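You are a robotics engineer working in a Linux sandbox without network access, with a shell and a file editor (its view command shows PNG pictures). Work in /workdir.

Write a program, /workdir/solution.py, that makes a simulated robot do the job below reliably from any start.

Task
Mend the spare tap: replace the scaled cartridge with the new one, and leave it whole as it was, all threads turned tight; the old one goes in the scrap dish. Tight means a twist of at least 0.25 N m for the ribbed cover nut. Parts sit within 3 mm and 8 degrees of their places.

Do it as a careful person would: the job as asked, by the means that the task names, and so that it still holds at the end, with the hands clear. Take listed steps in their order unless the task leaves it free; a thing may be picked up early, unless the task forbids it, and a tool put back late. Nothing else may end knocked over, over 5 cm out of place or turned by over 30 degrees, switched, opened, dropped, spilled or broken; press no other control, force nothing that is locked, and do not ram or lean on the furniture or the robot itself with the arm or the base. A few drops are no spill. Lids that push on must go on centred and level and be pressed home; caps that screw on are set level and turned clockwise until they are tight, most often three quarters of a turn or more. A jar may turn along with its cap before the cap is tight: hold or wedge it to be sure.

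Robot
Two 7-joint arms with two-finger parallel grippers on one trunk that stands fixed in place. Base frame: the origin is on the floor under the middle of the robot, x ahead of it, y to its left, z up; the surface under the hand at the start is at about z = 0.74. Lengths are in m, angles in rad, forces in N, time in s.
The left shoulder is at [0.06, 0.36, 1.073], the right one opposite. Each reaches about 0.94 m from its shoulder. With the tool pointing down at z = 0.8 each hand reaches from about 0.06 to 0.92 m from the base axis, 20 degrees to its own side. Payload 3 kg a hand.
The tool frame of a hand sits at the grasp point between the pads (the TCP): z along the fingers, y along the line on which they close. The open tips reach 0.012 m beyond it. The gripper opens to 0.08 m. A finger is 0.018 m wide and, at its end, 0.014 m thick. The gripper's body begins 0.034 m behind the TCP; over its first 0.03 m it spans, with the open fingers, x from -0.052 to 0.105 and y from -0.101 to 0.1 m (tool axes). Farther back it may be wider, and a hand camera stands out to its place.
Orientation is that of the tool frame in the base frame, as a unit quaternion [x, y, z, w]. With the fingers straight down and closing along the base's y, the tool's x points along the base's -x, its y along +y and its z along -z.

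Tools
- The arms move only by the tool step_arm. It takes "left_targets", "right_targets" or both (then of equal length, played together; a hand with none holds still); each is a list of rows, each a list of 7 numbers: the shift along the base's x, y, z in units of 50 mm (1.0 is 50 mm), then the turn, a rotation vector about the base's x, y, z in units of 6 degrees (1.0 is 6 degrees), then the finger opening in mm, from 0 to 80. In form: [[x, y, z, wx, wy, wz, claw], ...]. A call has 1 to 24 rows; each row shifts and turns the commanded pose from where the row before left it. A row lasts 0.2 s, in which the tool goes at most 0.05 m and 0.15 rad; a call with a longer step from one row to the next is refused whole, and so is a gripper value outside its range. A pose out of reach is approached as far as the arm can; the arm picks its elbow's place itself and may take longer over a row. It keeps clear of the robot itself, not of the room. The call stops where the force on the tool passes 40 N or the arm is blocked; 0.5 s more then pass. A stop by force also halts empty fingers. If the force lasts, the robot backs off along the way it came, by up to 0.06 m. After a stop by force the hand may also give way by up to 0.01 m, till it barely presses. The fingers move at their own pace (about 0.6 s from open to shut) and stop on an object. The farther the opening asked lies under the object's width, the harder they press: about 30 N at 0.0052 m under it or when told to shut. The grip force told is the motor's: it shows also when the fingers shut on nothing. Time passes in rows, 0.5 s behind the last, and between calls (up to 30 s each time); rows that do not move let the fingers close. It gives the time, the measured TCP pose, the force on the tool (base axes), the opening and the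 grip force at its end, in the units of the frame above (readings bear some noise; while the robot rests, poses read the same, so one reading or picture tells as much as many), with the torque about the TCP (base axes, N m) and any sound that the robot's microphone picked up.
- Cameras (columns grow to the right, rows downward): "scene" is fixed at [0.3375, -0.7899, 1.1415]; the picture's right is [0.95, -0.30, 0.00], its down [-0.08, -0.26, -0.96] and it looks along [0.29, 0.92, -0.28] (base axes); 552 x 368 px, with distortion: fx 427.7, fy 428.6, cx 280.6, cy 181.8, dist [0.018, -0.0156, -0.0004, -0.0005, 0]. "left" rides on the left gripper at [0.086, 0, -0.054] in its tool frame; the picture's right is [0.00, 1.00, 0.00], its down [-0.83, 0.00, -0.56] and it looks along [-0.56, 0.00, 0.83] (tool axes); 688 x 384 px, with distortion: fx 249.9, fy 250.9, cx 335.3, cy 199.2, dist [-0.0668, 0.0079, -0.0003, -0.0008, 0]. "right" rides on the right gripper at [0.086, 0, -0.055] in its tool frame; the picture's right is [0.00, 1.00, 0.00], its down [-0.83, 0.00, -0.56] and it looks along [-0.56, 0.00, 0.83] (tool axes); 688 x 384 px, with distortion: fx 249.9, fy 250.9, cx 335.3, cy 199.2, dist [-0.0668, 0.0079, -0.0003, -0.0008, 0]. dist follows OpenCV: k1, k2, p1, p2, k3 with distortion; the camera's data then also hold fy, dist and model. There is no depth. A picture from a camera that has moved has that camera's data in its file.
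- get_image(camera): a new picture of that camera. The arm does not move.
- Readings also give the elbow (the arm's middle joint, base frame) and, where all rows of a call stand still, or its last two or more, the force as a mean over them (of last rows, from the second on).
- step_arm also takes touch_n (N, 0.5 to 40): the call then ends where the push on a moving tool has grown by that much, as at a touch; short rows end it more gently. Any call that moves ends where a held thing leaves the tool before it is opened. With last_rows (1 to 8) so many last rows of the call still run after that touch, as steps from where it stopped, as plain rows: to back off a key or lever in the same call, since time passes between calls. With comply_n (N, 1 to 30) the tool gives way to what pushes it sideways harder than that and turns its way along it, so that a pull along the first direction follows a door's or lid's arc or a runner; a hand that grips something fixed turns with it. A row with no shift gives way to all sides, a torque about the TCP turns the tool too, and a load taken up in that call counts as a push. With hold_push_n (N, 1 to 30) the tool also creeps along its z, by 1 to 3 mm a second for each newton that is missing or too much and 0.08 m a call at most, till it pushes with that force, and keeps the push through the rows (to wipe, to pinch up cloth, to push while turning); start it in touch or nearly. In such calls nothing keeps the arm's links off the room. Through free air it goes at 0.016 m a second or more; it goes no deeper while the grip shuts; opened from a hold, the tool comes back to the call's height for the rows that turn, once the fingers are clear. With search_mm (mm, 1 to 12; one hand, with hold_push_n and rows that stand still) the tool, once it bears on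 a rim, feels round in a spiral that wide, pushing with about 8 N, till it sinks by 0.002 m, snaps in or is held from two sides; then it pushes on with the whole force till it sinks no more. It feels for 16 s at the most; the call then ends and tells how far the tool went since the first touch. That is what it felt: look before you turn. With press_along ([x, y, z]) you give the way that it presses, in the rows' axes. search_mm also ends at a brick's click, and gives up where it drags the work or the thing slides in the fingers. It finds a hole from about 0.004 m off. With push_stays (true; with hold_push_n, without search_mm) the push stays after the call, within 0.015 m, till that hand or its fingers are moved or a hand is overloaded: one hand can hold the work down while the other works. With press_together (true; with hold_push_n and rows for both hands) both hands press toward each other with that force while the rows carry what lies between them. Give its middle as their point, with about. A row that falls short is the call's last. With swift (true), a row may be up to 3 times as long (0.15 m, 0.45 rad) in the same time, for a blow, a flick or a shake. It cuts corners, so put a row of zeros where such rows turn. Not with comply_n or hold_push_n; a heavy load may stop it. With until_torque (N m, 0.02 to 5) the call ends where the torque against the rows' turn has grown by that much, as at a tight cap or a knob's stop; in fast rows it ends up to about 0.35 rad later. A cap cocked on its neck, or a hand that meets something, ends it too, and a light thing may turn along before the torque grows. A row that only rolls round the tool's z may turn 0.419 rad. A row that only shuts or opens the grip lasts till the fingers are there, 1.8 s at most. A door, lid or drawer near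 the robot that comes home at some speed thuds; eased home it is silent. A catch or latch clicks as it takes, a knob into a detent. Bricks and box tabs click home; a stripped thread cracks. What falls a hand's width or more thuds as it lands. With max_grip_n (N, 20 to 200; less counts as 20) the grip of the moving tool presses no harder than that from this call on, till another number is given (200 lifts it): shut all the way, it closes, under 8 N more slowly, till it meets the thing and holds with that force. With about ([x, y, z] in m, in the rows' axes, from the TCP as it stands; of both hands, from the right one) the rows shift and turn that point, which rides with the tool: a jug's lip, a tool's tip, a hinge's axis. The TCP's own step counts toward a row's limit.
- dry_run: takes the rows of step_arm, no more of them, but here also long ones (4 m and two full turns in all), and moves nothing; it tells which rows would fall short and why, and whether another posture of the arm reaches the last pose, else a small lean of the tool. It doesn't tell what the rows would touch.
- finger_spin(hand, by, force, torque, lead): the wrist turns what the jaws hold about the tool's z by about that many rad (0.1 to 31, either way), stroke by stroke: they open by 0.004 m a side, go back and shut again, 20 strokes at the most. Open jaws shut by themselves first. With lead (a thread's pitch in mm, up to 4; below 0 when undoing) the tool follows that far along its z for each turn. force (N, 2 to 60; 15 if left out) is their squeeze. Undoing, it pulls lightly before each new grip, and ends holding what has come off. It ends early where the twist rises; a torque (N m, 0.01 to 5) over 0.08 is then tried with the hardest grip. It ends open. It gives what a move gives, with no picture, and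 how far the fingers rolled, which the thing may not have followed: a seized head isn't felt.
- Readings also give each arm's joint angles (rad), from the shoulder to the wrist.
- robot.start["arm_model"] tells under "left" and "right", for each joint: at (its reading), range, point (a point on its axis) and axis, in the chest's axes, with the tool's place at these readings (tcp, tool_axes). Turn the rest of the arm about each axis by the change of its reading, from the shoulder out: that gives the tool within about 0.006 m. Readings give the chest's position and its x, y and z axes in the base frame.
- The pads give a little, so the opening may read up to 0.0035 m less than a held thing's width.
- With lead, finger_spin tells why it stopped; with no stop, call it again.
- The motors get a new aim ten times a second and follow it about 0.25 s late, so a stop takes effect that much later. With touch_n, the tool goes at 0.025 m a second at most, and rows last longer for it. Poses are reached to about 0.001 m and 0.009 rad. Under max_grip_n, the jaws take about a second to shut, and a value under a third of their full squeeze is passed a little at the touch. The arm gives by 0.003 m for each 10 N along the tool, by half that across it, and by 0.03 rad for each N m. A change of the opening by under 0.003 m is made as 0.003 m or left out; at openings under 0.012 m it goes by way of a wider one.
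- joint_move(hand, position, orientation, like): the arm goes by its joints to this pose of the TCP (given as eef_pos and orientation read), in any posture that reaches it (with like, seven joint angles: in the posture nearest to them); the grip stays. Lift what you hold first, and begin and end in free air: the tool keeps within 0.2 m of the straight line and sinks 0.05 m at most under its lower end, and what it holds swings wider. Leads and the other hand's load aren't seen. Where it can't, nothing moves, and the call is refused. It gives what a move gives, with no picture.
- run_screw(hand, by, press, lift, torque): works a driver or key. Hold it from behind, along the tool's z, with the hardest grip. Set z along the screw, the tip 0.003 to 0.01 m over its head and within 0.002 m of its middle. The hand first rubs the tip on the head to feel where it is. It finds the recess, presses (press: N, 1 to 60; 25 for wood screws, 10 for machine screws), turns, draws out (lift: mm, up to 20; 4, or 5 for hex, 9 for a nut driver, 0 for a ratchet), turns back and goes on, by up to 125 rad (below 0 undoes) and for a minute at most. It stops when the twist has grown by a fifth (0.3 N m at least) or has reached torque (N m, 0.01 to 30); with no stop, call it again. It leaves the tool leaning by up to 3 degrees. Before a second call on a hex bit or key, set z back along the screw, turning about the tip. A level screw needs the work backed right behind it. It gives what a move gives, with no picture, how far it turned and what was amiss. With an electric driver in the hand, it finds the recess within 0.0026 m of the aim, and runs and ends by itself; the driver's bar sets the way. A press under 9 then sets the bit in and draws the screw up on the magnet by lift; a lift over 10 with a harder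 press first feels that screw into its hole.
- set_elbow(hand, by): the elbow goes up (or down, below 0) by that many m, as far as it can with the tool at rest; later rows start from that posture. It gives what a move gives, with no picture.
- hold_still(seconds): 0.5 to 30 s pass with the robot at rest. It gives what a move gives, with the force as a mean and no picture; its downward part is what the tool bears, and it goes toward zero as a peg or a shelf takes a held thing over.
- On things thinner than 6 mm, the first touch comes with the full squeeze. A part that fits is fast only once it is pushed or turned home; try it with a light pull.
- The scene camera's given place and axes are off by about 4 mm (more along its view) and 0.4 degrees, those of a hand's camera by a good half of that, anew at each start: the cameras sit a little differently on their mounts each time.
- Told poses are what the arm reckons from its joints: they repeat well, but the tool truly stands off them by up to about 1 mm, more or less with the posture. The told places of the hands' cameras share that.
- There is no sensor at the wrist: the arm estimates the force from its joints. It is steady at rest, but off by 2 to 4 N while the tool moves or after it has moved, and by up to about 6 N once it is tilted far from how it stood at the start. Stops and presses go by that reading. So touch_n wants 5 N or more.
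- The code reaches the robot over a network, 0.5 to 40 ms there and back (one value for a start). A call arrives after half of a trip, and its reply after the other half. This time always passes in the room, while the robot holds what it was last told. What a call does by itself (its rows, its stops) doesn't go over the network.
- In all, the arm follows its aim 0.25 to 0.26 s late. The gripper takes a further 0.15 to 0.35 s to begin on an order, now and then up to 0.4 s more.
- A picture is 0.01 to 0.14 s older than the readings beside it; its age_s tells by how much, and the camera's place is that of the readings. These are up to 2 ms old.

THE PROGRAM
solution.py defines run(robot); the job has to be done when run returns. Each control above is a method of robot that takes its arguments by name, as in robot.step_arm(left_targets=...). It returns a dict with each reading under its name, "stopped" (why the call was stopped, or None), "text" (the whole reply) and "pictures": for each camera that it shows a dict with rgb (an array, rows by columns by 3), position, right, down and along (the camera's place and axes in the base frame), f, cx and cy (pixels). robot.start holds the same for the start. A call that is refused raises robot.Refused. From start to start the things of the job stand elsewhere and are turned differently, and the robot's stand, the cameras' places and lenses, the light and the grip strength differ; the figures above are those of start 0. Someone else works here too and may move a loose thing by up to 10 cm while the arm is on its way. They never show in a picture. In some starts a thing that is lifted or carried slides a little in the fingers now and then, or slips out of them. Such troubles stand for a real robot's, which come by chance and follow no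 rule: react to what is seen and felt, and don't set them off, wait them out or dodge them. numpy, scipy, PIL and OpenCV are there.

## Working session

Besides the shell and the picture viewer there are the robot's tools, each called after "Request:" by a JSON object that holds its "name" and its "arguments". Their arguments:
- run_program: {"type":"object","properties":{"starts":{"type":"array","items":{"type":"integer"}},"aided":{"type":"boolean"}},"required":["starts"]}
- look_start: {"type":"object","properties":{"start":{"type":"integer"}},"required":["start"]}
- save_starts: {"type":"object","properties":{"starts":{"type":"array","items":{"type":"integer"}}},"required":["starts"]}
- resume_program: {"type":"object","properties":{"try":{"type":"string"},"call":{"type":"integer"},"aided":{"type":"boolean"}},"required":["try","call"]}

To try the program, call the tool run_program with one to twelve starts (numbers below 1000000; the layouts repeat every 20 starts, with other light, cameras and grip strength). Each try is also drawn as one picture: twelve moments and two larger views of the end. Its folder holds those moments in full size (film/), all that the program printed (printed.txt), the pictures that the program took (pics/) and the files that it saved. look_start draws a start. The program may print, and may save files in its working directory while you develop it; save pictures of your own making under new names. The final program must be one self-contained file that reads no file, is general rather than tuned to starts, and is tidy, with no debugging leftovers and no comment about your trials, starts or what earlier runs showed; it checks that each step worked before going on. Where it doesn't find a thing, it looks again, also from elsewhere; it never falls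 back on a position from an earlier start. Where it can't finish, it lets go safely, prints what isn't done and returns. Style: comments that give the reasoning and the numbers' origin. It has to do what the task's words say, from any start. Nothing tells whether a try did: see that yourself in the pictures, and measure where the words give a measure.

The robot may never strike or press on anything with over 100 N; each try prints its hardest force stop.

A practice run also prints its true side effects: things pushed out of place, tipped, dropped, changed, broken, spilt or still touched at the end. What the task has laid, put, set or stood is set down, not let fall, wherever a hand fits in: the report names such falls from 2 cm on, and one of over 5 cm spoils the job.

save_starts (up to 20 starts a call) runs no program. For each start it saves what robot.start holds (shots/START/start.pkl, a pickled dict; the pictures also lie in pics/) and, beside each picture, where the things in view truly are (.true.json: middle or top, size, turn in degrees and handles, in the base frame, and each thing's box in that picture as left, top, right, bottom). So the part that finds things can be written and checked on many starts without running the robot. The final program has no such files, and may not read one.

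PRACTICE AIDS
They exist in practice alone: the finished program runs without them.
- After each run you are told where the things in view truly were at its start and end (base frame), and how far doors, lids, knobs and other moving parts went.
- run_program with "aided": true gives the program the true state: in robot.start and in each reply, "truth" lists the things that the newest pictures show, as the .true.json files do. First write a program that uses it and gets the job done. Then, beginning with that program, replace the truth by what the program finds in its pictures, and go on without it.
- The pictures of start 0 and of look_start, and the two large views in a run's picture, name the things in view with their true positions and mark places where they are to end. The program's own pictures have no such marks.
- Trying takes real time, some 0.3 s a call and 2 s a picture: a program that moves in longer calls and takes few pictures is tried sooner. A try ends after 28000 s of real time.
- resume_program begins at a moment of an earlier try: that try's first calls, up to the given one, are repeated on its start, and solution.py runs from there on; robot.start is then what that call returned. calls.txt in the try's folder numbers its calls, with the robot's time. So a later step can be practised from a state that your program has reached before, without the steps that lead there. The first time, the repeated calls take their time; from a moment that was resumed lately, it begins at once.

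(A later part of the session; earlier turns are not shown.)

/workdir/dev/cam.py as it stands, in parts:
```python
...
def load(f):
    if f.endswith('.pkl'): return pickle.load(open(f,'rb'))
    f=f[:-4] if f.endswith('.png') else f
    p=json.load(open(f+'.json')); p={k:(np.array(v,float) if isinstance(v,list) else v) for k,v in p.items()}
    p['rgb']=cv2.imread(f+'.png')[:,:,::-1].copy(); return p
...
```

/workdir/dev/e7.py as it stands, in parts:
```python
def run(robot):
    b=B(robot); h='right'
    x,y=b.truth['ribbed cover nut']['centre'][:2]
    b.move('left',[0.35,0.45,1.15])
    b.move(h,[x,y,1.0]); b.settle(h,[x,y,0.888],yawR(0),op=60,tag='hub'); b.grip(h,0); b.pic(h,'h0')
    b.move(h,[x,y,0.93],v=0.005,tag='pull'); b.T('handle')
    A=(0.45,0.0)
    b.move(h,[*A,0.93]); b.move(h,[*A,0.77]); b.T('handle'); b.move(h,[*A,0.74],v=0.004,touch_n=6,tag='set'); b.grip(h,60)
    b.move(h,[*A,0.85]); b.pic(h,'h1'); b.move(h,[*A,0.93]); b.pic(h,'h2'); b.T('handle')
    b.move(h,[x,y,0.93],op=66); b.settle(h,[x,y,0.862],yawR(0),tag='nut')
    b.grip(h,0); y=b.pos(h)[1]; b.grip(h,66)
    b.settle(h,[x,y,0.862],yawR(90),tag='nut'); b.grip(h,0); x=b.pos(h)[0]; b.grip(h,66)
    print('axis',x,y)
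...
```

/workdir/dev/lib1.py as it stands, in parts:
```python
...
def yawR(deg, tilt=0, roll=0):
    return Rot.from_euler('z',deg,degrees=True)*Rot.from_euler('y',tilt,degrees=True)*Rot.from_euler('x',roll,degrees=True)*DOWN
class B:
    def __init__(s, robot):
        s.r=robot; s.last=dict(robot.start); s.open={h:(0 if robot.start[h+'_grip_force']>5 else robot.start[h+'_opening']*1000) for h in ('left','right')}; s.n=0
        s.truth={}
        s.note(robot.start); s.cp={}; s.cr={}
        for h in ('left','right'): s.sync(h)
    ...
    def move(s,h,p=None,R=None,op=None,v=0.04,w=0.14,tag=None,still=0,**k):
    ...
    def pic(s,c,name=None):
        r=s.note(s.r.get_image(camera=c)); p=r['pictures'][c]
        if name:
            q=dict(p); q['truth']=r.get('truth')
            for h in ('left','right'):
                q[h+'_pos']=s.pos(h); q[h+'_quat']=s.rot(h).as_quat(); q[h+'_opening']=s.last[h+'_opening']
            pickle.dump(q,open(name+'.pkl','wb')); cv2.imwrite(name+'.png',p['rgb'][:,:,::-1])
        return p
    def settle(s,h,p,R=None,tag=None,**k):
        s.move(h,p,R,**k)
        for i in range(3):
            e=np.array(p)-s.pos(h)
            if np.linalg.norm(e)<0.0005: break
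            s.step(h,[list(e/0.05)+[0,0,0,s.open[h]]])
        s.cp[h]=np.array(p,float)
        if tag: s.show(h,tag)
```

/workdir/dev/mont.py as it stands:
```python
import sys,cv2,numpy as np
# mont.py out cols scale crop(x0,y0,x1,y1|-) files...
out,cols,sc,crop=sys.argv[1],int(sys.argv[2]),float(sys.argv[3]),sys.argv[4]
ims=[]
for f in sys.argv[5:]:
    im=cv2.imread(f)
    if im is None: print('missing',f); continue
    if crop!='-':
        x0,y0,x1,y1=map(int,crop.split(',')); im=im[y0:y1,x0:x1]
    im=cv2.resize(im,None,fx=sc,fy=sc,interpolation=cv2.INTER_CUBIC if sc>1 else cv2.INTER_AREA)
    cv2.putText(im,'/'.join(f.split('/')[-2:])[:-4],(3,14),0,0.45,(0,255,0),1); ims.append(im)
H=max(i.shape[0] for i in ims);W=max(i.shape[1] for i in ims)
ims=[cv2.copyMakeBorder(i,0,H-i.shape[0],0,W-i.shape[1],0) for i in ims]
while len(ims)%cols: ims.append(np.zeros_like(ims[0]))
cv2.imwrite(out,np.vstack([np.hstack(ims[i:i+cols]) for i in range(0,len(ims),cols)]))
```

```bash
cd /workdir; R=$(ls -d runs/009*); sed 's/ T=\[[^,]*,[^,]*,/ Tz=[/; s/ t=[0-9]*//' $R/printed.txt | cut -c1-150 | grep -v '^m  ' | head -100
```

```text
hub     p=[ 0.5183 -0.1266  0.8872] e=[ 0.3 -0.6 -0.8] ypr=[ 0.1  0.1 -0.1] F=[0.3, 0.8, 1.5] Tz=[ -0.16] op=0.0601 g=0.1
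grip    p=[ 0.5179 -0.1253  0.8873] e=[-0.1  0.7 -0.7] ypr=[0.2 0.1 0. ] F=[1.0, 3.9, 1.5] Tz=[ -0.17] op=0.0436 g=44.3
      >> heard: pop
pull    p=[ 0.5185 -0.1265  0.93  ] e=[ 0.5 -0.5 -0. ] ypr=[ 0.2  0.1 -0.1] F=[-0.2, 0.4, -2.1] Tz=[ -0.16] op=0.0436 g=44.2
   T tap handle [0.479, -0.127, 0.934] -90.0 1 [0.911, 0.958]
   T tap handle [0.411, -0.001, 0.774] -90.0 1 [0.751, 0.798]
set     p=[ 0.4504 -0.0001  0.7585] e=[0. 0. 0.] ypr=[ 0.1 -0.1  0.1] F=[1.1, 0.3, 3.0] Tz=[ -0.12] op=0.0436 g=43.8 stop=stopped in row 5 (
grip    p=[ 0.4504 -0.0001  0.7585] e=[0. 0. 0.] ypr=[ 0.1 -0.1  0.1] F=[0.7, 0.3, 3.2] Tz=[ -0.12] op=0.0597 g=0.1
   T tap handle [0.411, -0.001, 0.763] -90.0 0 [0.74, 0.786]
nut     p=[ 0.5175 -0.127   0.8622] e=[-0.5 -1.   0.2] ypr=[0.  0.2 0. ] F=[0.9, -0.8, 1.3] Tz=[ -0.17] op=0.0657 g=0.0
grip    p=[ 0.5171 -0.125   0.8623] e=[-0.9  1.   0.3] ypr=[-0.2  0.1  0.1] F=[2.5, 1.4, 1.9] Tz=[ -0.19] op=0.0505 g=44.5
grip    p=[ 0.5173 -0.1266  0.862 ] e=[-0.7 -0.6  0. ] ypr=[-0.2  0.   0.1] F=[1.2, -0.3, 1.0] Tz=[ -0.13] op=0.0667 g=0.1
nut     p=[ 0.5183 -0.1245  0.8619] e=[ 0.3  0.5 -0.1] ypr=[89.6  0.2 -0. ] F=[1.2, 0.0, 0.7] Tz=[ -0.05] op=0.0667 g=0.1
grip    p=[ 0.5173 -0.125   0.8616] e=[-0.7  0.  -0.4] ypr=[89.7  0.2  0.1] F=[-1.8, 1.4, 1.4] Tz=[ -0.2] op=0.0505 g=43.8
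grip    p=[ 0.5183 -0.1252  0.8627] e=[ 0.3 -0.2  0.7] ypr=[89.7  0.2  0.1] F=[0.3, -0.2, -0.2] Tz=[ -0.11] op=0.0667 g=0.2
axis 0.5173 -0.125
grip    p=[ 0.5175 -0.1251  0.8616] e=[ 0.2 -0.1 -0.4] ypr=[-10.2  -0.1  -0.1] F=[-0.3, 0.1, 1.0] Tz=[ -0.26] op=0.0512 g=43.8
turn    p=[ 0.5169 -0.1251  0.8626] e=[-0.4 -0.1 -0.4] ypr=[170.   0.   0.] F=[-3.0, -1.8, 3.7] Tz=[ -0.13] op=0.0512 g=43.7
grip    p=[ 0.5169 -0.1251  0.8626] e=[-0.4 -0.1 -0.4] ypr=[170.   0.   0.] F=[1.3, -1.2, 0.6] Tz=[ -0.07] op=0.0663 g=0.2
grip    p=[ 0.5168 -0.1251  0.8632] e=[-0.5 -0.1  0.2] ypr=[-9.9  0.1 -0.2] F=[0.1, -0.9, 0.8] Tz=[ -0.14] op=0.0512 g=43.6
turn    p=[ 0.5176 -0.1251  0.8642] e=[ 0.3 -0.1  0.2] ypr=[170.1   0.2  -0.1] F=[2.9, 1.1, 3.9] Tz=[ -0.13] op=0.0512 g=44.2
grip    p=[ 0.5165 -0.1253  0.8621] e=[-0.8 -0.3 -1.9] ypr=[170.1   0.2  -0.1] F=[1.1, 1.0, 3.2] Tz=[ -0.04] op=0.0663 g=0.0
grip    p=[ 0.5168 -0.1249  0.8633] e=[-0.5  0.1 -0.7] ypr=[-9.9  0.1 -0.1] F=[0.4, 0.1, 2.8] Tz=[ -0.14] op=0.0512 g=44.0
turn    p=[ 0.5179 -0.1251  0.8643] e=[ 0.6 -0.1 -0.7] ypr=[170.1   0.1  -0. ] F=[3.0, -1.0, 3.7] Tz=[ -0.15] op=0.0512 g=44.3
grip    p=[ 0.5165 -0.1249  0.8634] e=[-0.8  0.1 -1.6] ypr=[170.2   0.    0. ] F=[0.8, -0.6, 1.4] Tz=[ -0.08] op=0.0663 g=0.0
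grip    p=[ 0.517  -0.1251  0.8648] e=[-0.3 -0.1 -0.2] ypr=[-10.2   0.1  -0.1] F=[0.1, -1.8, 1.6] Tz=[ -0.02] op=0.0512 g=43.9
turn    p=[ 0.5175 -0.1251  0.8661] e=[ 0.2 -0.1  0.1] ypr=[170.   0.   0.] F=[0.0, -1.7, 3.6] Tz=[ -0.2] op=0.0512 g=43.7
grip    p=[ 0.5175 -0.125   0.8651] e=[ 0.2  0.  -0.9] ypr=[170.1   0.    0. ] F=[0.5, -1.2, 2.2] Tz=[ -0.06] op=0.0663 g=0.0
grip    p=[ 0.5173 -0.1252  0.866 ] e=[ 0.  -0.2  0. ] ypr=[-9.8  0.2 -0. ] F=[-0.4, -0.3, 1.7] Tz=[ -0.22] op=0.0512 g=44.1
turn    p=[ 0.5173 -0.1252  0.867 ] e=[ 0.  -0.2  0. ] ypr=[170.2   0.1   0.1] F=[-0.1, -1.7, 4.2] Tz=[ -0.17] op=0.0512 g=43.8
try     p=[ 0.5173 -0.1252  0.867 ] e=[ 0.  -0.2 -4. ] ypr=[170.2   0.1   0.1] F=[2.9, 0.5, -6.7] Tz=[ -0.12] op=0.0512 g=43.7
   T ribbed cover nut [0.518, -0.126, 0.857] 91.0 0 [0.842, 0.871]
grip    p=[ 0.5172 -0.1251  0.8658] e=[-0.1 -0.1 -1.2] ypr=[170.2   0.1   0.1] F=[0.7, -0.2, 1.9] Tz=[ -0.09] op=0.0663 g=0.0
grip    p=[ 0.5173 -0.1252  0.8668] e=[ 0.  -0.2 -0.2] ypr=[-10.   -0.1  -0.2] F=[0.8, -1.8, 2.1] Tz=[ -0.04] op=0.0512 g=43.9
turn    p=[ 0.5174 -0.1247  0.8679] e=[ 0.1  0.3 -0.1] ypr=[169.9  -0.1   0. ] F=[-1.5, -2.7, 3.2] Tz=[ -0.14] op=0.0512 g=43.9
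try     p=[ 0.5174 -0.1247  0.8713] e=[ 0.1  0.3 -0.7] ypr=[169.9  -0.1  -0.1] F=[0.7, -0.7, -0.1] Tz=[ -0.18] op=0.0512 g=44.1
   T ribbed cover nut [0.518, -0.125, 0.861] -90.0 0 [0.847, 0.876]
lift    p=[ 0.5178 -0.1246  0.9296] e=[ 0.5  0.4 -0.4] ypr=[169.9  -0.2  -0.1] F=[-0.3, 0.4, -0.8] Tz=[ -0.19] op=0.0508 g=43.0
   T ribbed cover nut [0.519, -0.125, 0.919] -94.0 0 [0.904, 0.934]
   T ribbed cover nut [0.603, -0.001, 0.754] 159.0 0 [0.74, 0.769]
set     p=[0.6003 0.001  0.7812] e=[0. 0. 0.] ypr=[59.3  0.2 -0. ] F=[0.3, 0.4, 1.9] Tz=[ -0.12] op=0.0 g=24.4 stop=stopped in row 2 (
grip    p=[0.6002 0.0006 0.7807] e=[-0.1 -0.4 -0.5] ypr=[59.3  0.1  0.1] F=[-0.8, 0.7, 0.2] Tz=[ -0.2] op=0.0663 g=0.0
old     p=[ 0.517  -0.1251  0.8762] e=[-0.3 -0.1  0.2] ypr=[59.4  0.1  0.1] F=[0.5, -0.1, 1.7] Tz=[ -0.08] op=0.0455 g=0.2
grip    p=[ 0.5169 -0.1251  0.8762] e=[-0.4 -0.1  0.2] ypr=[59.4  0.1  0.1] F=[0.4, 0.1, 2.0] Tz=[ -0.08] op=0.0228 g=44.1
   T scaled cartridge [0.517, -0.126, 0.914] -90.0 0 [0.879, 0.948]
   T scaled cartridge [0.397, -0.238, 0.794] -90.0 0 [0.759, 0.828]
set     p=[ 0.3978 -0.2372  0.7951] e=[0. 0. 0.] ypr=[59.3 -0.1  0.1] F=[-1.0, -0.6, 3.5] Tz=[ -0.14] op=0.0228 g=44.3 stop=stopped in row 6 (
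grip    p=[ 0.3978 -0.2372  0.7951] e=[0. 0. 0.] ypr=[59.3 -0.1  0.1] F=[-0.5, -0.6, 1.5] Tz=[ -0.14] op=0.0446 g=0.1
grip    p=[ 0.3331 -0.1266  0.8028] e=[ 0.3  0.4 -0.2] ypr=[38.9 -0.2 -0.2] F=[1.0, -0.7, 4.4] Tz=[ -0.2] op=0.0083 g=44.1
   T new cartridge [0.335, -0.127, 0.775] 129.0 0 [0.74, 0.809]
grip    p=[ 0.333  -0.1268  0.8032] e=[0.2 0.2 0.2] ypr=[38.9 -0.2 -0.2] F=[0.0, -0.7, 1.6] Tz=[ -0.19] op=0.0304 g=0.0
grip    p=[ 0.3328 -0.1271  0.8029] e=[ 0.  -0.1 -0.1] ypr=[-51.1  -0.1   0. ] F=[0.5, -0.7, 2.1] Tz=[ -0.1] op=0.0083 g=43.6
   T new cartridge [0.335, -0.126, 0.775] 129.0 0 [0.74, 0.809]
over    p=[ 0.518  -0.1253  0.9252] e=[ 0.7 -0.3  0.2] ypr=[90.  -0.2 -0.1] F=[1.6, 0.2, 1.0] Tz=[ -0.14] op=0.0 g=31.3
   T new cartridge [0.392, -0.081, 0.759] 129.0 90 [0.74, 0.778]
in      p=[ 0.5176 -0.1253  0.9212] e=[ 0.3 -0.3 -0.3] ypr=[90.  -0.1 -0.1] F=[1.8, -0.9, 2.0] Tz=[ -0.07] op=0.0 g=31.4
in      p=[ 0.5177 -0.1252  0.9178] e=[ 0.4 -0.2 -0.2] ypr=[90.  -0.2 -0.1] F=[0.2, -0.5, 2.8] Tz=[ -0.15] op=0.0 g=31.3
in      p=[ 0.5178 -0.1251  0.9145] e=[ 0.5 -0.1 -0. ] ypr=[90.  -0.2 -0.1] F=[0.5, -1.0, 2.7] Tz=[ -0.12] op=0.0 g=31.3
in      p=[ 0.5178 -0.125   0.9112] e=[0.5 0.  0.2] ypr=[90.  -0.1 -0.1] F=[2.2, -1.4, 0.4] Tz=[ -0.06] op=0.0 g=31.6
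in      p=[ 0.5177 -0.125   0.9074] e=[ 0.4  0.  -0.1] ypr=[90.  -0.1 -0.1] F=[1.6, -0.7, 0.5] Tz=[ -0.06] op=0.0 g=31.8
in      p=[ 0.5179 -0.1249  0.904 ] e=[ 0.6  0.1 -0. ] ypr=[90.  -0.2 -0.1] F=[1.4, -0.8, 0.8] Tz=[ -0.05] op=0.0 g=31.5
in      p=[ 0.5179 -0.1248  0.901 ] e=[0.6 0.2 0.5] ypr=[90.  -0.2 -0.1] F=[1.1, -0.1, 2.1] Tz=[ 0.01] op=0.0 g=31.9
in      p=[ 0.5176 -0.1249  0.8972] e=[0.3 0.1 0.2] ypr=[90.  -0.1 -0.1] F=[0.9, -1.1, 3.0] Tz=[ 0.0] op=0.0 g=31.5
in      p=[ 0.5177 -0.125   0.8937] e=[0.4 0.  0.2] ypr=[90.  -0.1 -0.1] F=[0.9, -0.8, 3.1] Tz=[ 0.04] op=0.0 g=31.1
in      p=[ 0.5179 -0.1248  0.8913] e=[0.6 0.2 1.3] ypr=[90.  -0.2 -0.1] F=[1.0, -0.9, 3.4] Tz=[ 0.08] op=0.0 g=31.5
in      p=[ 0.5178 -0.1246  0.8875] e=[0.5 0.4 1. ] ypr=[90.  -0.2 -0.1] F=[0.8, -2.1, 3.4] Tz=[ -0.14] op=0.0 g=31.7
in      p=[ 0.5179 -0.1249  0.8843] e=[0.6 0.1 1.3] ypr=[90.  -0.1 -0.1] F=[1.0, -0.7, 2.6] Tz=[ -0.03] op=0.0 g=31.4
   T new cartridge [0.392, -0.081, 0.759] 129.0 90 [0.74, 0.778]
push    p=[ 0.5181 -0.1248  0.8521] e=[0. 0. 0.] ypr=[90.  -0.2 -0.1] F=[1.1, -1.1, 2.1] Tz=[ -0.11] op=0.0 g=31.8
   T new cartridge [0.392, -0.081, 0.759] 129.0 90 [0.74, 0.778]
grip    p=[ 0.5172 -0.1248  0.8521] e=[-0.9  0.   0. ] ypr=[90.2 -0.2 -0. ] F=[-1.5, -2.2, 2.4] Tz=[ -0.09] op=0.0033 g=0.1
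Traceback (most recent call last):
  File "solution.py", line 118, in run
    b.move(h,(x,y,0.93),tag='m'); b.settle(h,(x,y,0.93),yawR(0),op=70,tag='m'); b.pic(h,'in0'); b.T('new','nut')
                                  ~~~~~~~~^^^^^^^^^^^^^^^^^^^^^^^^^^^^^^^^^^^^
  File "solution.py", line 71, in settle
    s.step(h,[list(e/0.05)+[0,0,0,s.open[h]]])
    ~~~~~~^^^^^^^^^^^^^^^^^^^^^^^^^^^^^^^^^^^^
  File "solution.py", line 38, in step
    r=s.note(s.r.step_arm(**{h+'_targets':[[float(x) for x in row] for row in rows]},**k))
             ~~~~~~~~~~~~^^^^^^^^^^^^^^^^^^^^^^^^^^^^^^^^^^^^^^^^^^^^^^^^^^^^^^^^^^^^^^^^
Refused: row 1 steps farther than a row can; nothing moved
```

View /workdir/runs/009_start14/film.png

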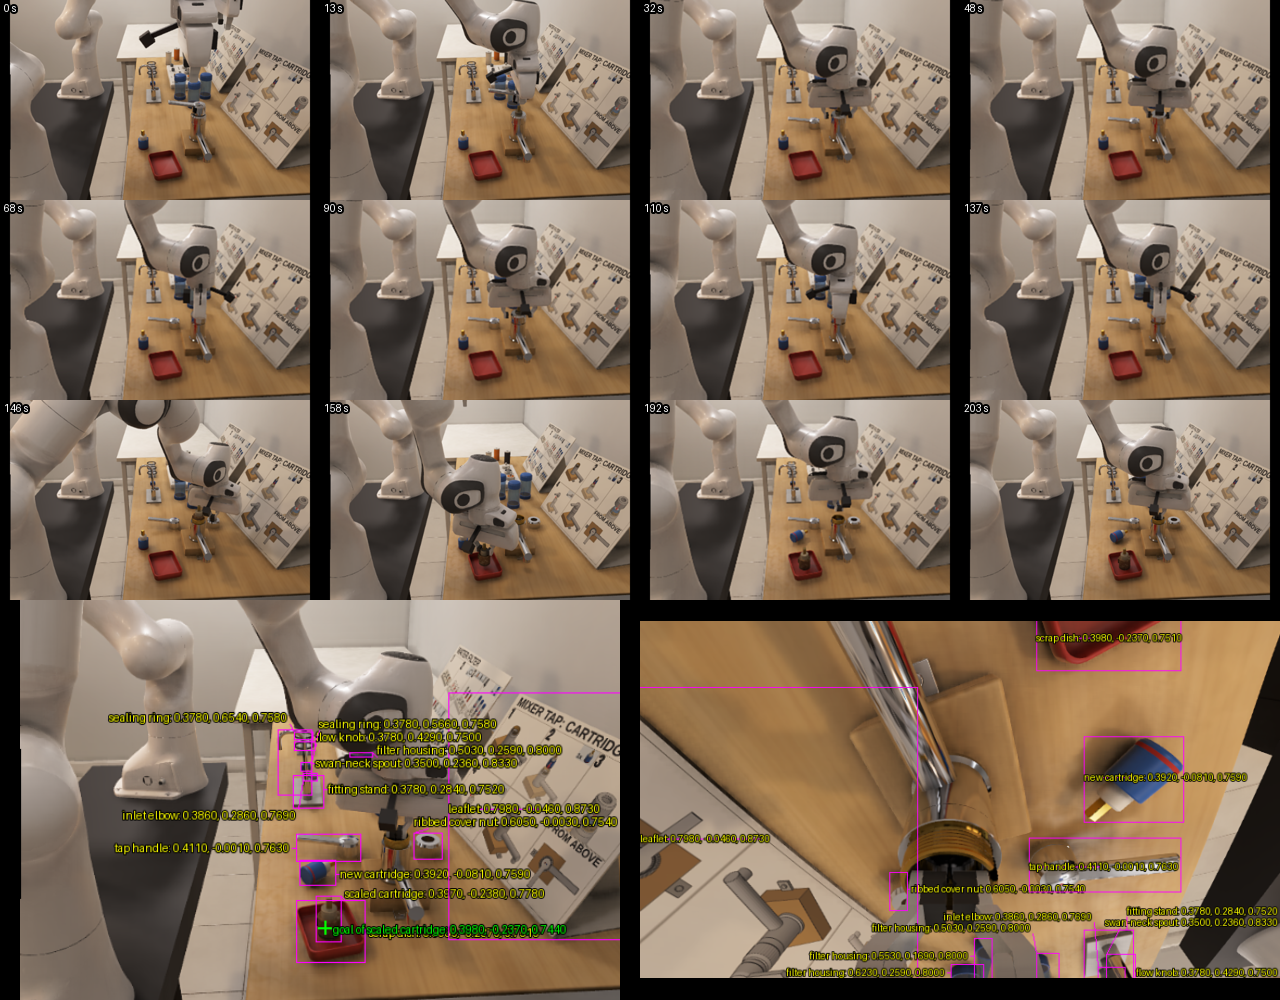

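```bash
cd /workdir; R=$(ls -d runs/009*); grep -v 'step_arm$' $R/calls.txt | grep -v 'get_image$' | head; grep -n '^m  ' $R/printed.txt | cut -c1-190; ls $R/film
```

```text
49:m       t=164 p=[ 0.3327 -0.127   0.8033] e=[-0.1  0.   0.3] ypr=[38.8 -0.  -0.3] F=[-0.5, -0.6, 1.8] T=[0.05, -0.04, -0.1] op=0.0297 g=0.0
53:m       t=171 p=[ 0.3328 -0.1271  0.8029] e=[ 0.  -0.1 -0.1] ypr=[-51.1  -0.1   0. ] F=[0.7, -0.8, 1.9] T=[0.11, 0.07, -0.1] op=0.0304 g=0.0
56:m       t=174 p=[ 0.3317 -0.1271  0.9388] e=[0. 0. 0.] ypr=[-51.1   0.3  -0.1] F=[-0.7, -2.0, 0.4] T=[0.15, 0.01, -0.23] op=0.0 g=31.5 stop=stopped in row 4 (
75:m       t=202 p=[ 0.5169 -0.125   0.853 ] e=[0. 0. 0.] ypr=[90.  -0.1 -0.1] F=[4.1, -0.5, -0.4] T=[-0.1, 0.0, -0.23] op=0.0026 g=0.1 stop=stopped in row 2 (
00_0s.png
01_13s.png
02_32s.png
03_48s.png
04_68s.png
05_90s.png
06_110s.png
07_137s.png
08_146s.png
09_158s.png
10_192s.png
11_203s.png
```

```bash
cd /workdir; cat > dev/e8.py <<'EOF'
def camat(b,h,cam,yaw,tilt):
    R=yawR(yaw,tilt); return b.move(h,np.array(cam)-R.apply([0.086,0,-0.054]),R)
def run(robot):
    b=B(robot)
    b.move('left',[0.36,0.45,1.12]); b.move('right',[0.36,-0.45,1.12])
    n=0
    for h,s in (('right',-1),('left',1)):
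        for x,y in ((0.34,0.22),(0.34,0.02),(0.54,0.02),(0.54,0.22)):
            b.move(h,[x,s*y,1.08],yawR(0,10)); b.pic(h,'s%d'%n); n+=1
        b.move(h,[0.36,s*0.45,1.12],yawR(0))
    x,y=b.truth['ribbed cover nut']['centre'][:2]
    h,s=('right',-1) if y<0 else ('left',1)
    b.move(h,[x,y,1.08])
    for i,(yaw,tilt,d,z) in enumerate(((0,0,0,0.99),(0,20,0.03,0.96),(0,-15,0.0,0.95),(-45*s,0,0,0.94),(-90*s,15,0.02,0.96),(-90*s,0,0,0.99),(-135*s,0,0,0.94),(-170*s,10,0.02,0.96))):
        b.move(h,[x+d*np.cos(np.radians(yaw)),y+d*np.sin(np.radians(yaw)),z],yawR(yaw,tilt)); b.pic(h,'d%d'%i)
    b.move(h,[x,y,1.0],yawR(-90*s)); b.move(h,[x,y,1.0],yawR(0))
    c=b.truth['new cartridge']['centre']
    b.move(h,[c[0],c[1],1.0]); b.pic(h,'c0')
    camat(b,h,[c[0]-0.02,c[1],1.0],0,20); b.pic(h,'c1')
    if np.hypot(c[0]-x+0.05,c[1]-y)>0.16:
        camat(b,h,[c[0]-0.01,c[1],0.95],0,20); b.pic(h,'c2')
    b.move(h,[c[0],c[1],1.05],yawR(0))
    c=b.truth['scrap dish'].get('centre') or b.truth['scrap dish']['top']
    b.move(h,[c[0],c[1],1.0]); b.pic(h,'p0')
    pickle.dump(b.truth,open('truth.pkl','wb'))
EOF
cat dev/lib1.py dev/e8.py > solution.py
```

```text
(no output)
```

Request:
{"name": "run_program", "arguments": {"starts": [20,21,22,23,24,25,26,27,28,29], "aided": true}}

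```text
start 20: the program ran to its end; ended at 57 s after 48 calls; force stops 0; side effects: none; picture: runs/010_start20/film.png
truly, at the start (base frame, m): new cartridge middle [0.637, 0.151, 0.774], turned -74.0 degrees; ribbed cover nut middle [0.618, -0.076, 0.852], turned -90.0 degrees; tap handle middle [0.579, -0.076, 0.892], turned -90.0 degrees; scrap dish top [0.588, -0.225, 0.744], turned 74.0 degrees; swan-neck spout middle [0.45, 0.286, 0.833], turned -90.0 degrees; filter housing middle [0.653, 0.219, 0.8], turned 90.0 degrees; filter housing middle [0.603, 0.309, 0.8], turned 90.0 degrees; scrap dish middle [0.588, -0.225, 0.751], turned -106.0 degrees; filter housing middle [0.723, 0.309, 0.8], turned 90.0 degrees; inlet elbow middle [0.486, 0.336, 0.769], turned -90.0 degrees; fitting stand middle [0.478, 0.334, 0.752], turned -90.0 degrees; vent stopper middle [0.478, 0.384, 0.764], turned -90.0 degrees
truly, at the end (base frame, m): new cartridge middle [0.637, 0.151, 0.774], turned -74.0 degrees; ribbed cover nut middle [0.618, -0.076, 0.852], turned -90.0 degrees; tap handle middle [0.579, -0.076, 0.892], turned -90.0 degrees; scrap dish top [0.588, -0.225, 0.744], turned 74.0 degrees; scrap dish middle [0.588, -0.225, 0.751], turned -106.0 degrees; swan-neck spout middle [0.45, 0.286, 0.833], turned -90.0 degrees; vent stopper middle [0.478, 0.384, 0.764], turned -90.0 degrees; inlet elbow middle [0.486, 0.336, 0.769], turned -90.0 degrees; flow knob middle [0.478, 0.479, 0.75], turned 90.0 degrees; leaflet middle [0.841, -0.068, 0.873], turned -92.0 degrees; fitting stand middle [0.478, 0.334, 0.752], turned -90.0 degrees; sealing ring middle [0.478, 0.616, 0.758], turned 90.0 degrees; filter housing middle [0.603, 0.309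, 0.8], turned 90.0 degrees

start 21: the program ran to its end; ended at 50 s after 48 calls; force stops 0; side effects: none; picture: runs/010_start21/film.png
truly, at the start (base frame, m): new cartridge middle [0.566, 0.173, 0.774], turned -93.0 degrees; ribbed cover nut middle [0.468, 0.074, 0.852], turned -90.0 degrees; tap handle middle [0.429, 0.074, 0.892], turned -90.0 degrees; scrap dish top [0.324, 0.173, 0.744], turned 143.0 degrees; filter housing middle [0.503, 0.369, 0.8], turned 90.0 degrees; filter housing middle [0.573, 0.459, 0.8], turned 90.0 degrees; filter housing middle [0.453, 0.459, 0.8], turned 90.0 degrees; swan-neck spout middle [0.3, 0.436, 0.833], turned -90.0 degrees; leaflet middle [0.725, 0.191, 0.873], turned -85.0 degrees
truly, at the end (base frame, m): new cartridge middle [0.566, 0.173, 0.774], turned -93.0 degrees; ribbed cover nut middle [0.468, 0.074, 0.852], turned -90.0 degrees; tap handle middle [0.429, 0.074, 0.892], turned -90.0 degrees; scrap dish top [0.324, 0.173, 0.744], turned 143.0 degrees; scrap dish middle [0.324, 0.173, 0.751], turned -37.0 degrees; swan-neck spout middle [0.3, 0.436, 0.833], turned -90.0 degrees; filter housing middle [0.503, 0.369, 0.8], turned 90.0 degrees; filter housing middle [0.453, 0.459, 0.8], turned 90.0 degrees; red tea towel middle [0.478, -0.514, 0.763], its own corners [[0.444, -0.43, 0.741], [0.385, -0.519, 0.742], [0.445, -0.635, 0.754], [0.613, -0.434, 0.741]], 19% lying open; inlet elbow middle [0.336, 0.486, 0.769], turned -90.0 degrees; fitting stand middle [0.328, 0.484, 0.752], turned -90.0 degrees; filter housing middle [0.573, 0.459, 0.8], turned 90.0 degrees; vent stopper middle [0.328, 0.534, 0.764], turned -90.0 degrees; leaflet middle [0.725, 0.191, 0.873], turned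 -85.0 degrees

start 22: the program crashed; ended at 0 s after 1 calls; force stops 0; side effects: none; picture: runs/010_start22/film.png
truly, at the start (base frame, m): new cartridge middle [0.286, 0.084, 0.774], turned -57.0 degrees; ribbed cover nut middle [0.468, 0.074, 0.852], turned -90.0 degrees; tap handle middle [0.429, 0.074, 0.892], turned -90.0 degrees; scrap dish top [0.374, -0.054, 0.744], turned 109.0 degrees; scrap dish middle [0.374, -0.054, 0.751], turned -71.0 degrees; filter housing middle [0.503, 0.369, 0.8], turned 90.0 degrees; filter housing middle [0.573, 0.459, 0.8], turned 90.0 degrees; leaflet middle [0.751, 0.104, 0.873], turned -92.0 degrees
truly, at the end (base frame, m): new cartridge middle [0.286, 0.084, 0.774], turned -57.0 degrees; ribbed cover nut middle [0.468, 0.074, 0.852], turned -90.0 degrees; tap handle middle [0.429, 0.074, 0.892], turned -90.0 degrees; scrap dish top [0.374, -0.054, 0.744], turned 109.0 degrees; scrap dish middle [0.374, -0.054, 0.751], turned -71.0 degrees; filter housing middle [0.503, 0.369, 0.8], turned 90.0 degrees; filter housing middle [0.573, 0.459, 0.8], turned 90.0 degrees; leaflet middle [0.751, 0.104, 0.873], turned -92.0 degrees
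Traceback (most recent call last):
  File "solution.py", line 78, in run
    b.move('left',[0.36,0.45,1.12]); b.move('right',[0.36,-0.45,1.12])
    ~~~~~~^^^^^^^^^^^^^^^^^^^^^^^^^
  File "solution.py", line 51, in move
    r=s.step(h,rows[:24],**k); rows=rows[24:]
  File "solution.py", line 38, in step
    r=s.note(s.r.step_arm(**{h+'_targets':[[float(x) for x in row] for row in rows]},**k))
             ~~~~~~~~~~~~^^^^^^^^^^^^^^^^^^^^^^^^^^^^^^^^^^^^^^^^^^^^^^^^^^^^^^^^^^^^^^^^
Refused: 80.10000000000001 is not a number from 0 to 80

start 23: the program ran to its end; ended at 55 s after 48 calls; force stops 0; side effects: none; picture: runs/010_start23/film.png
truly, at the start (base frame, m): new cartridge middle [0.383, 0.121, 0.774], turned 32.0 degrees; ribbed cover nut middle [0.468, -0.076, 0.852], turned -90.0 degrees; tap handle middle [0.429, -0.076, 0.892], turned -90.0 degrees; scrap dish top [0.343, -0.226, 0.744], turned 101.0 degrees; filter housing middle [0.503, 0.219, 0.8], turned 90.0 degrees; filter housing middle [0.573, 0.309, 0.8], turned 90.0 degrees; leaflet middle [0.726, -0.048, 0.873], turned -77.0 degrees; filter housing middle [0.453, 0.309, 0.8], turned 90.0 degrees; swan-neck spout middle [0.3, 0.286, 0.833], turned -90.0 degrees
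truly, at the end (base frame, m): new cartridge middle [0.383, 0.121, 0.774], turned 32.0 degrees; ribbed cover nut middle [0.468, -0.076, 0.852], turned -90.0 degrees; tap handle middle [0.429, -0.076, 0.892], turned -90.0 degrees; scrap dish top [0.343, -0.226, 0.744], turned 101.0 degrees; scrap dish middle [0.343, -0.226, 0.751], turned -79.0 degrees; swan-neck spout middle [0.3, 0.286, 0.833], turned -90.0 degrees; filter housing middle [0.453, 0.309, 0.8], turned 90.0 degrees; inlet elbow middle [0.336, 0.336, 0.769], turned -90.0 degrees; flow knob middle [0.328, 0.479, 0.75], turned 90.0 degrees; fitting stand middle [0.328, 0.334, 0.752], turned -90.0 degrees; sealing ring middle [0.328, 0.616, 0.758], turned 90.0 degrees; filter housing middle [0.573, 0.309, 0.8], turned 90.0 degrees; filter housing middle [0.503, 0.219, 0.8], turned 90.0 degrees; sealing ring middle [0.328, 0.704, 0.758], turned 90.0 degrees

start 24: the program ran to its end; ended at 53 s after 48 calls; force stops 0; side effects: none; picture: runs/010_start24/film.png
truly, at the start (base frame, m): new cartridge middle [0.61, -0.088, 0.774], turned 40.0 degrees; ribbed cover nut middle [0.468, -0.026, 0.852], turned -90.0 degrees; tap handle middle [0.429, -0.026, 0.892], turned -90.0 degrees; scrap dish top [0.339, -0.123, 0.744], turned -102.0 degrees; filter housing middle [0.503, 0.269, 0.8], turned 90.0 degrees; leaflet middle [0.785, -0.027, 0.873], turned -87.0 degrees; filter housing middle [0.573, 0.359, 0.8], turned 90.0 degrees; filter housing middle [0.453, 0.359, 0.8], turned 90.0 degrees; swan-neck spout middle [0.3, 0.336, 0.833], turned -90.0 degrees
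truly, at the end (base frame, m): new cartridge middle [0.61, -0.088, 0.774], turned 40.0 degrees; ribbed cover nut middle [0.468, -0.026, 0.852], turned -90.0 degrees; tap handle middle [0.429, -0.026, 0.892], turned -90.0 degrees; scrap dish top [0.339, -0.123, 0.744], turned -102.0 degrees; scrap dish middle [0.339, -0.123, 0.751], turned 78.0 degrees; swan-neck spout middle [0.3, 0.336, 0.833], turned -90.0 degrees; filter housing middle [0.453, 0.359, 0.8], turned 90.0 degrees; inlet elbow middle [0.336, 0.386, 0.769], turned -90.0 degrees; flow knob middle [0.328, 0.529, 0.75], turned 90.0 degrees; fitting stand middle [0.328, 0.384, 0.752], turned -90.0 degrees; filter housing middle [0.503, 0.269, 0.8], turned 90.0 degrees; filter housing middle [0.573, 0.359, 0.8], turned 90.0 degrees; sealing ring middle [0.328, 0.666, 0.758], turned 90.0 degrees

start 25: the program ran to its end; ended at 53 s after 48 calls; force stops 0; side effects: none; picture: runs/010_start25/film.png
truly, at the start (base frame, m): new cartridge middle [0.569, 0.125, 0.774], turned 126.0 degrees; ribbed cover nut middle [0.518, -0.026, 0.852], turned -90.0 degrees; tap handle middle [0.479, -0.026, 0.892], turned -90.0 degrees; scrap dish top [0.44, -0.17, 0.744], turned 95.0 degrees; filter housing middle [0.553, 0.269, 0.8], turned 90.0 degrees; filter housing middle [0.623, 0.359, 0.8], turned 90.0 degrees; filter housing middle [0.503, 0.359, 0.8], turned 90.0 degrees; scrap dish middle [0.44, -0.17, 0.751], turned -85.0 degrees; swan-neck spout middle [0.35, 0.336, 0.833], turned -90.0 degrees
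truly, at the end (base frame, m): new cartridge middle [0.569, 0.125, 0.774], turned 126.0 degrees; ribbed cover nut middle [0.518, -0.026, 0.852], turned -90.0 degrees; tap handle middle [0.479, -0.026, 0.892], turned -90.0 degrees; scrap dish top [0.44, -0.17, 0.744], turned 95.0 degrees; scrap dish middle [0.44, -0.17, 0.751], turned -85.0 degrees; swan-neck spout middle [0.35, 0.336, 0.833], turned -90.0 degrees; inlet elbow middle [0.386, 0.386, 0.769], turned -90.0 degrees; vent stopper middle [0.378, 0.434, 0.764], turned -90.0 degrees; filter housing middle [0.503, 0.359, 0.8], turned 90.0 degrees; flow knob middle [0.378, 0.529, 0.75], turned 90.0 degrees; fitting stand middle [0.378, 0.384, 0.752], turned -90.0 degrees; filter housing middle [0.553, 0.269, 0.8], turned 90.0 degrees; filter housing middle [0.623, 0.359, 0.8], turned 90.0 degrees; sealing ring middle [0.378, 0.666, 0.758], turned 90.0 degrees; leaflet middle [0.83, -0.023, 0.873], turned -87.0 degrees

start 26: the program ran to its end; ended at 48 s after 48 calls; force stops 0; side effects: none; picture: runs/010_start26/film.png
truly, at the start (base frame, m): new cartridge middle [0.578, 0.024, 0.774], turned 161.0 degrees; ribbed cover nut middle [0.468, 0.074, 0.852], turned -90.0 degrees; tap handle middle [0.429, 0.074, 0.892], turned -90.0 degrees; scrap dish top [0.385, -0.072, 0.744], turned 94.0 degrees; filter housing middle [0.503, 0.369, 0.8], turned 90.0 degrees; scrap dish middle [0.385, -0.072, 0.751], turned -86.0 degrees; filter housing middle [0.453, 0.459, 0.8], turned 90.0 degrees; filter housing middle [0.573, 0.459, 0.8], turned 90.0 degrees
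truly, at the end (base frame, m): new cartridge middle [0.578, 0.024, 0.774], turned 161.0 degrees; ribbed cover nut middle [0.468, 0.074, 0.852], turned -90.0 degrees; tap handle middle [0.429, 0.074, 0.892], turned -90.0 degrees; scrap dish top [0.385, -0.072, 0.744], turned 94.0 degrees; scrap dish middle [0.385, -0.072, 0.751], turned -86.0 degrees; red tea towel middle [0.478, -0.514, 0.763], its own corners [[0.444, -0.43, 0.741], [0.385, -0.519, 0.742], [0.445, -0.635, 0.754], [0.613, -0.434, 0.741]], 19% lying open; leaflet middle [0.765, 0.095, 0.873], turned -84.0 degrees

start 27: the program ran to its end; ended at 56 s after 48 calls; force stops 0; side effects: none; picture: runs/010_start27/film.png
truly, at the start (base frame, m): new cartridge middle [0.381, 0.079, 0.774], turned -109.0 degrees; ribbed cover nut middle [0.468, -0.126, 0.852], turned -90.0 degrees; tap handle middle [0.429, -0.126, 0.892], turned -90.0 degrees; scrap dish top [0.417, -0.269, 0.744], turned 63.0 degrees; filter housing middle [0.503, 0.169, 0.8], turned 90.0 degrees; leaflet middle [0.786, -0.126, 0.873], turned -84.0 degrees; filter housing middle [0.573, 0.259, 0.8], turned 90.0 degrees; filter housing middle [0.453, 0.259, 0.8], turned 90.0 degrees; scrap dish middle [0.417, -0.269, 0.751], turned -117.0 degrees; swan-neck spout middle [0.3, 0.236, 0.833], turned -90.0 degrees
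truly, at the end (base frame, m): new cartridge middle [0.381, 0.079, 0.774], turned -109.0 degrees; ribbed cover nut middle [0.468, -0.126, 0.852], turned -90.0 degrees; tap handle middle [0.429, -0.126, 0.892], turned -90.0 degrees; scrap dish top [0.417, -0.269, 0.744], turned 63.0 degrees; scrap dish middle [0.417, -0.269, 0.751], turned -117.0 degrees; swan-neck spout middle [0.3, 0.236, 0.833], turned -90.0 degrees; flow knob middle [0.328, 0.429, 0.75], turned 90.0 degrees; filter housing middle [0.453, 0.259, 0.8], turned 90.0 degrees; sealing ring middle [0.328, 0.566, 0.758], turned 90.0 degrees; inlet elbow middle [0.336, 0.286, 0.769], turned -90.0 degrees; fitting stand middle [0.328, 0.284, 0.752], turned -90.0 degrees; sealing ring middle [0.328, 0.654, 0.758], turned 90.0 degrees; filter housing middle [0.573, 0.259, 0.8], turned 90.0 degrees; leaflet middle [0.786, -0.126, 0.873], turned -84.0 degrees; ring rest middle [0.328, 0.654, 0.748], turned -90.0 degrees; filter housing middle [0.503, 0.169, 0.8], turned 90.0 degrees

start 28: the program ran to its end; ended at 57 s after 46 calls; force stops 0; side effects: none; picture: runs/010_start28/film.png
truly, at the start (base frame, m): new cartridge middle [0.306, 0.135, 0.774], turned -70.0 degrees; ribbed cover nut middle [0.468, 0.024, 0.852], turned -90.0 degrees; tap handle middle [0.429, 0.024, 0.892], turned -90.0 degrees; scrap dish top [0.321, -0.018, 0.744], turned 74.0 degrees; filter housing middle [0.503, 0.319, 0.8], turned 90.0 degrees; filter housing middle [0.573, 0.409, 0.8], turned 90.0 degrees; leaflet middle [0.735, 0.095, 0.873], turned -76.0 degrees; filter housing middle [0.453, 0.409, 0.8], turned 90.0 degrees; swan-neck spout middle [0.3, 0.386, 0.833], turned -90.0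 degrees
truly, at the end (base frame, m): new cartridge middle [0.306, 0.135, 0.774], turned -70.0 degrees; ribbed cover nut middle [0.468, 0.024, 0.852], turned -90.0 degrees; tap handle middle [0.429, 0.024, 0.892], turned -90.0 degrees; scrap dish top [0.321, -0.018, 0.744], turned 74.0 degrees; scrap dish middle [0.321, -0.018, 0.751], turned -106.0 degrees; red tea towel middle [0.478, -0.564, 0.763], its own corners [[0.444, -0.48, 0.741], [0.386, -0.569, 0.742], [0.445, -0.685, 0.754], [0.613, -0.484, 0.741]], 19% lying open; filter housing middle [0.503, 0.319, 0.8], turned 90.0 degrees; swan-neck spout middle [0.3, 0.386, 0.833], turned -90.0 degrees

start 29: the program ran to its end; ended at 47 s after 46 calls; force stops 1, the hardest at 40 N; side effects: none; picture: runs/010_start29/film.png
truly, at the start (base frame, m): new cartridge middle [0.328, 0.042, 0.774], turned 45.0 degrees; ribbed cover nut middle [0.468, 0.074, 0.852], turned -90.0 degrees; tap handle middle [0.429, 0.074, 0.892], turned -90.0 degrees; scrap dish top [0.374, -0.077, 0.744], turned 106.0 degrees; filter housing middle [0.503, 0.369, 0.8], turned 90.0 degrees; leaflet middle [0.723, 0.145, 0.873], turned -74.0 degrees; filter housing middle [0.573, 0.459, 0.8], turned 90.0 degrees; filter housing middle [0.453, 0.459, 0.8], turned 90.0 degrees; scrap dish middle [0.374, -0.077, 0.751], turned -74.0 degrees; swan-neck spout middle [0.3, 0.436, 0.833], turned -90.0 degrees
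truly, at the end (base frame, m): new cartridge middle [0.328, 0.042, 0.774], turned 45.0 degrees; ribbed cover nut middle [0.468, 0.074, 0.852], turned -90.0 degrees; tap handle middle [0.429, 0.074, 0.891], turned -90.0 degrees; scrap dish top [0.374, -0.077, 0.744], turned 106.0 degrees; scrap dish middle [0.374, -0.077, 0.751], turned -74.0 degrees; red tea towel middle [0.478, -0.514, 0.763], its own corners [[0.444, -0.43, 0.741], [0.385, -0.519, 0.742], [0.445, -0.635, 0.754], [0.613, -0.434, 0.741]], 19% lying open; leaflet middle [0.723, 0.145, 0.873], turned -74.0 degrees
```

```bash
cd /workdir; python3 - <<'EOF'
import sys; sys.path.insert(0,'dev')
from cam import *
for n in ['d0','d1','d2','d3','d4','d5','d6','d7','c0','c1','p0']:
    p=load(f'runs/010_start29/{n}.pkl'); print(n,p['left_pos'],end='; ')
EOF
R=runs/010_start; python3 dev/mont.py v/a.png 4 0.7 - ${R}20/s{0,1,2,3,4,5,6,7}.png ${R}29/d{0,1,2,3,4,5,6,7}.png
```

```text
d0 [0.4684 0.0735 0.9893]; d1 [0.4972 0.0738 0.9591]; d2 [0.4679 0.0735 0.9499]; d3 [0.4674 0.0739 0.9397]; d4 [0.4682 0.0544 0.9592]; d5 [0.4685 0.0738 0.9886]; d6 [0.4683 0.0741 0.9392]; d7 [0.4488 0.0707 0.9597]; c0 [0.3285 0.0418 0.9994]; c1 [0.3657 0.0426 0.9281]; p0 [ 0.3734 -0.0774  0.9997]; 
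```

View /workdir/v/a.png

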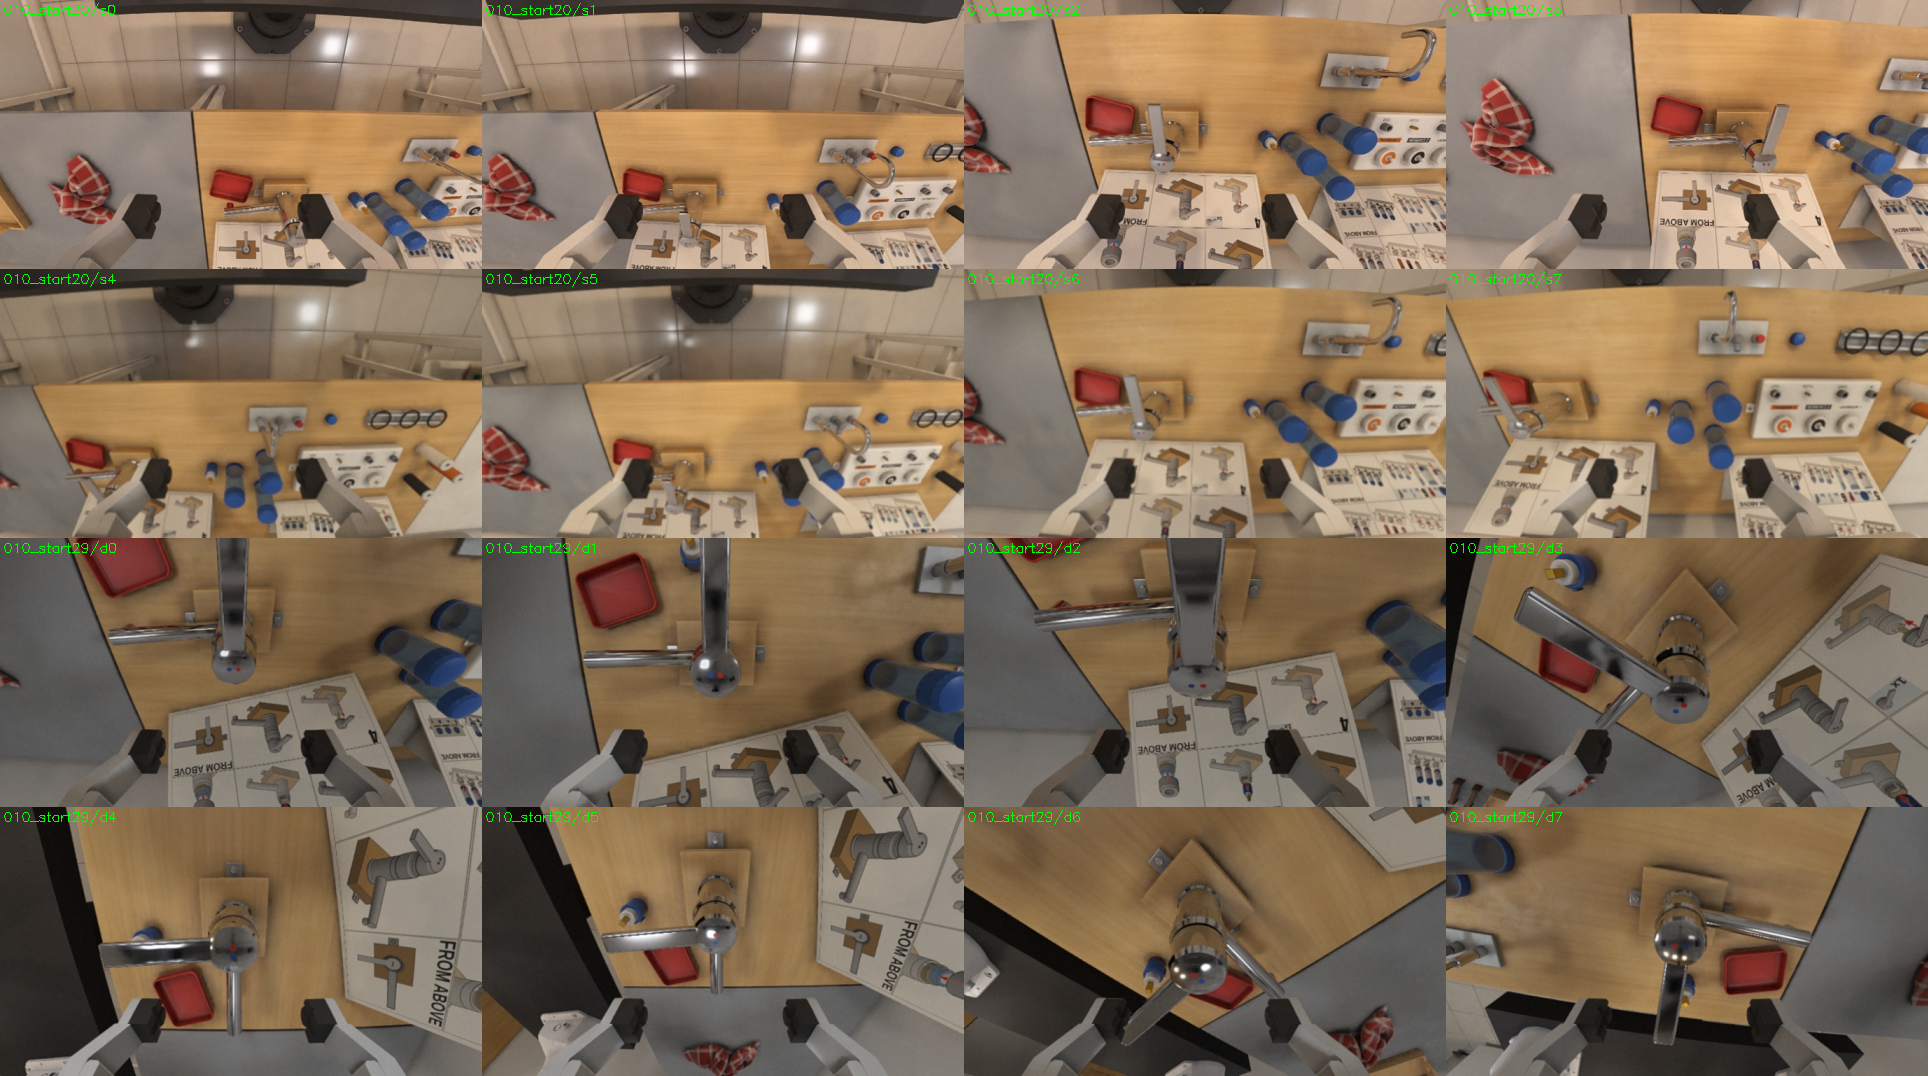

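```bash
cd /workdir; sed -i "s/robot.start\[h+'_opening'\]\*1000)/min(80,robot.start[h+'_opening']*1000))/; s/if np.linalg.norm(e)<0.0005: break/if np.linalg.norm(e)<0.0005 or np.linalg.norm(e)>0.01: break/" dev/lib1.py
python3 - <<'EOF'
s=open('/workdir/dev/e7.py').read()
s=s.replace("    b.move('left',[0.35,0.45,1.15])\n","""    b.move('left',[0.42,0.18,1.07],yawR(-90,-56)); b.move(h,[0.42,-0.05,1.0],yawR(0)); b.pic('left','hand0')
    b.move(h,[0.42,-0.05,1.0],yawR(90)); b.pic('left','hand1'); b.move(h,[0.42,-0.05,1.0],yawR(180)); b.pic('left','hand2'); b.move(h,None,yawR(90)); b.move(h,None,yawR(0))
    b.move('left',[0.35,0.45,1.15],yawR(0))
""")
open('/workdir/dev/e7.py','w').write(s)
EOF
cat dev/lib1.py dev/e7.py > solution.py
```

```text
(no output)
```

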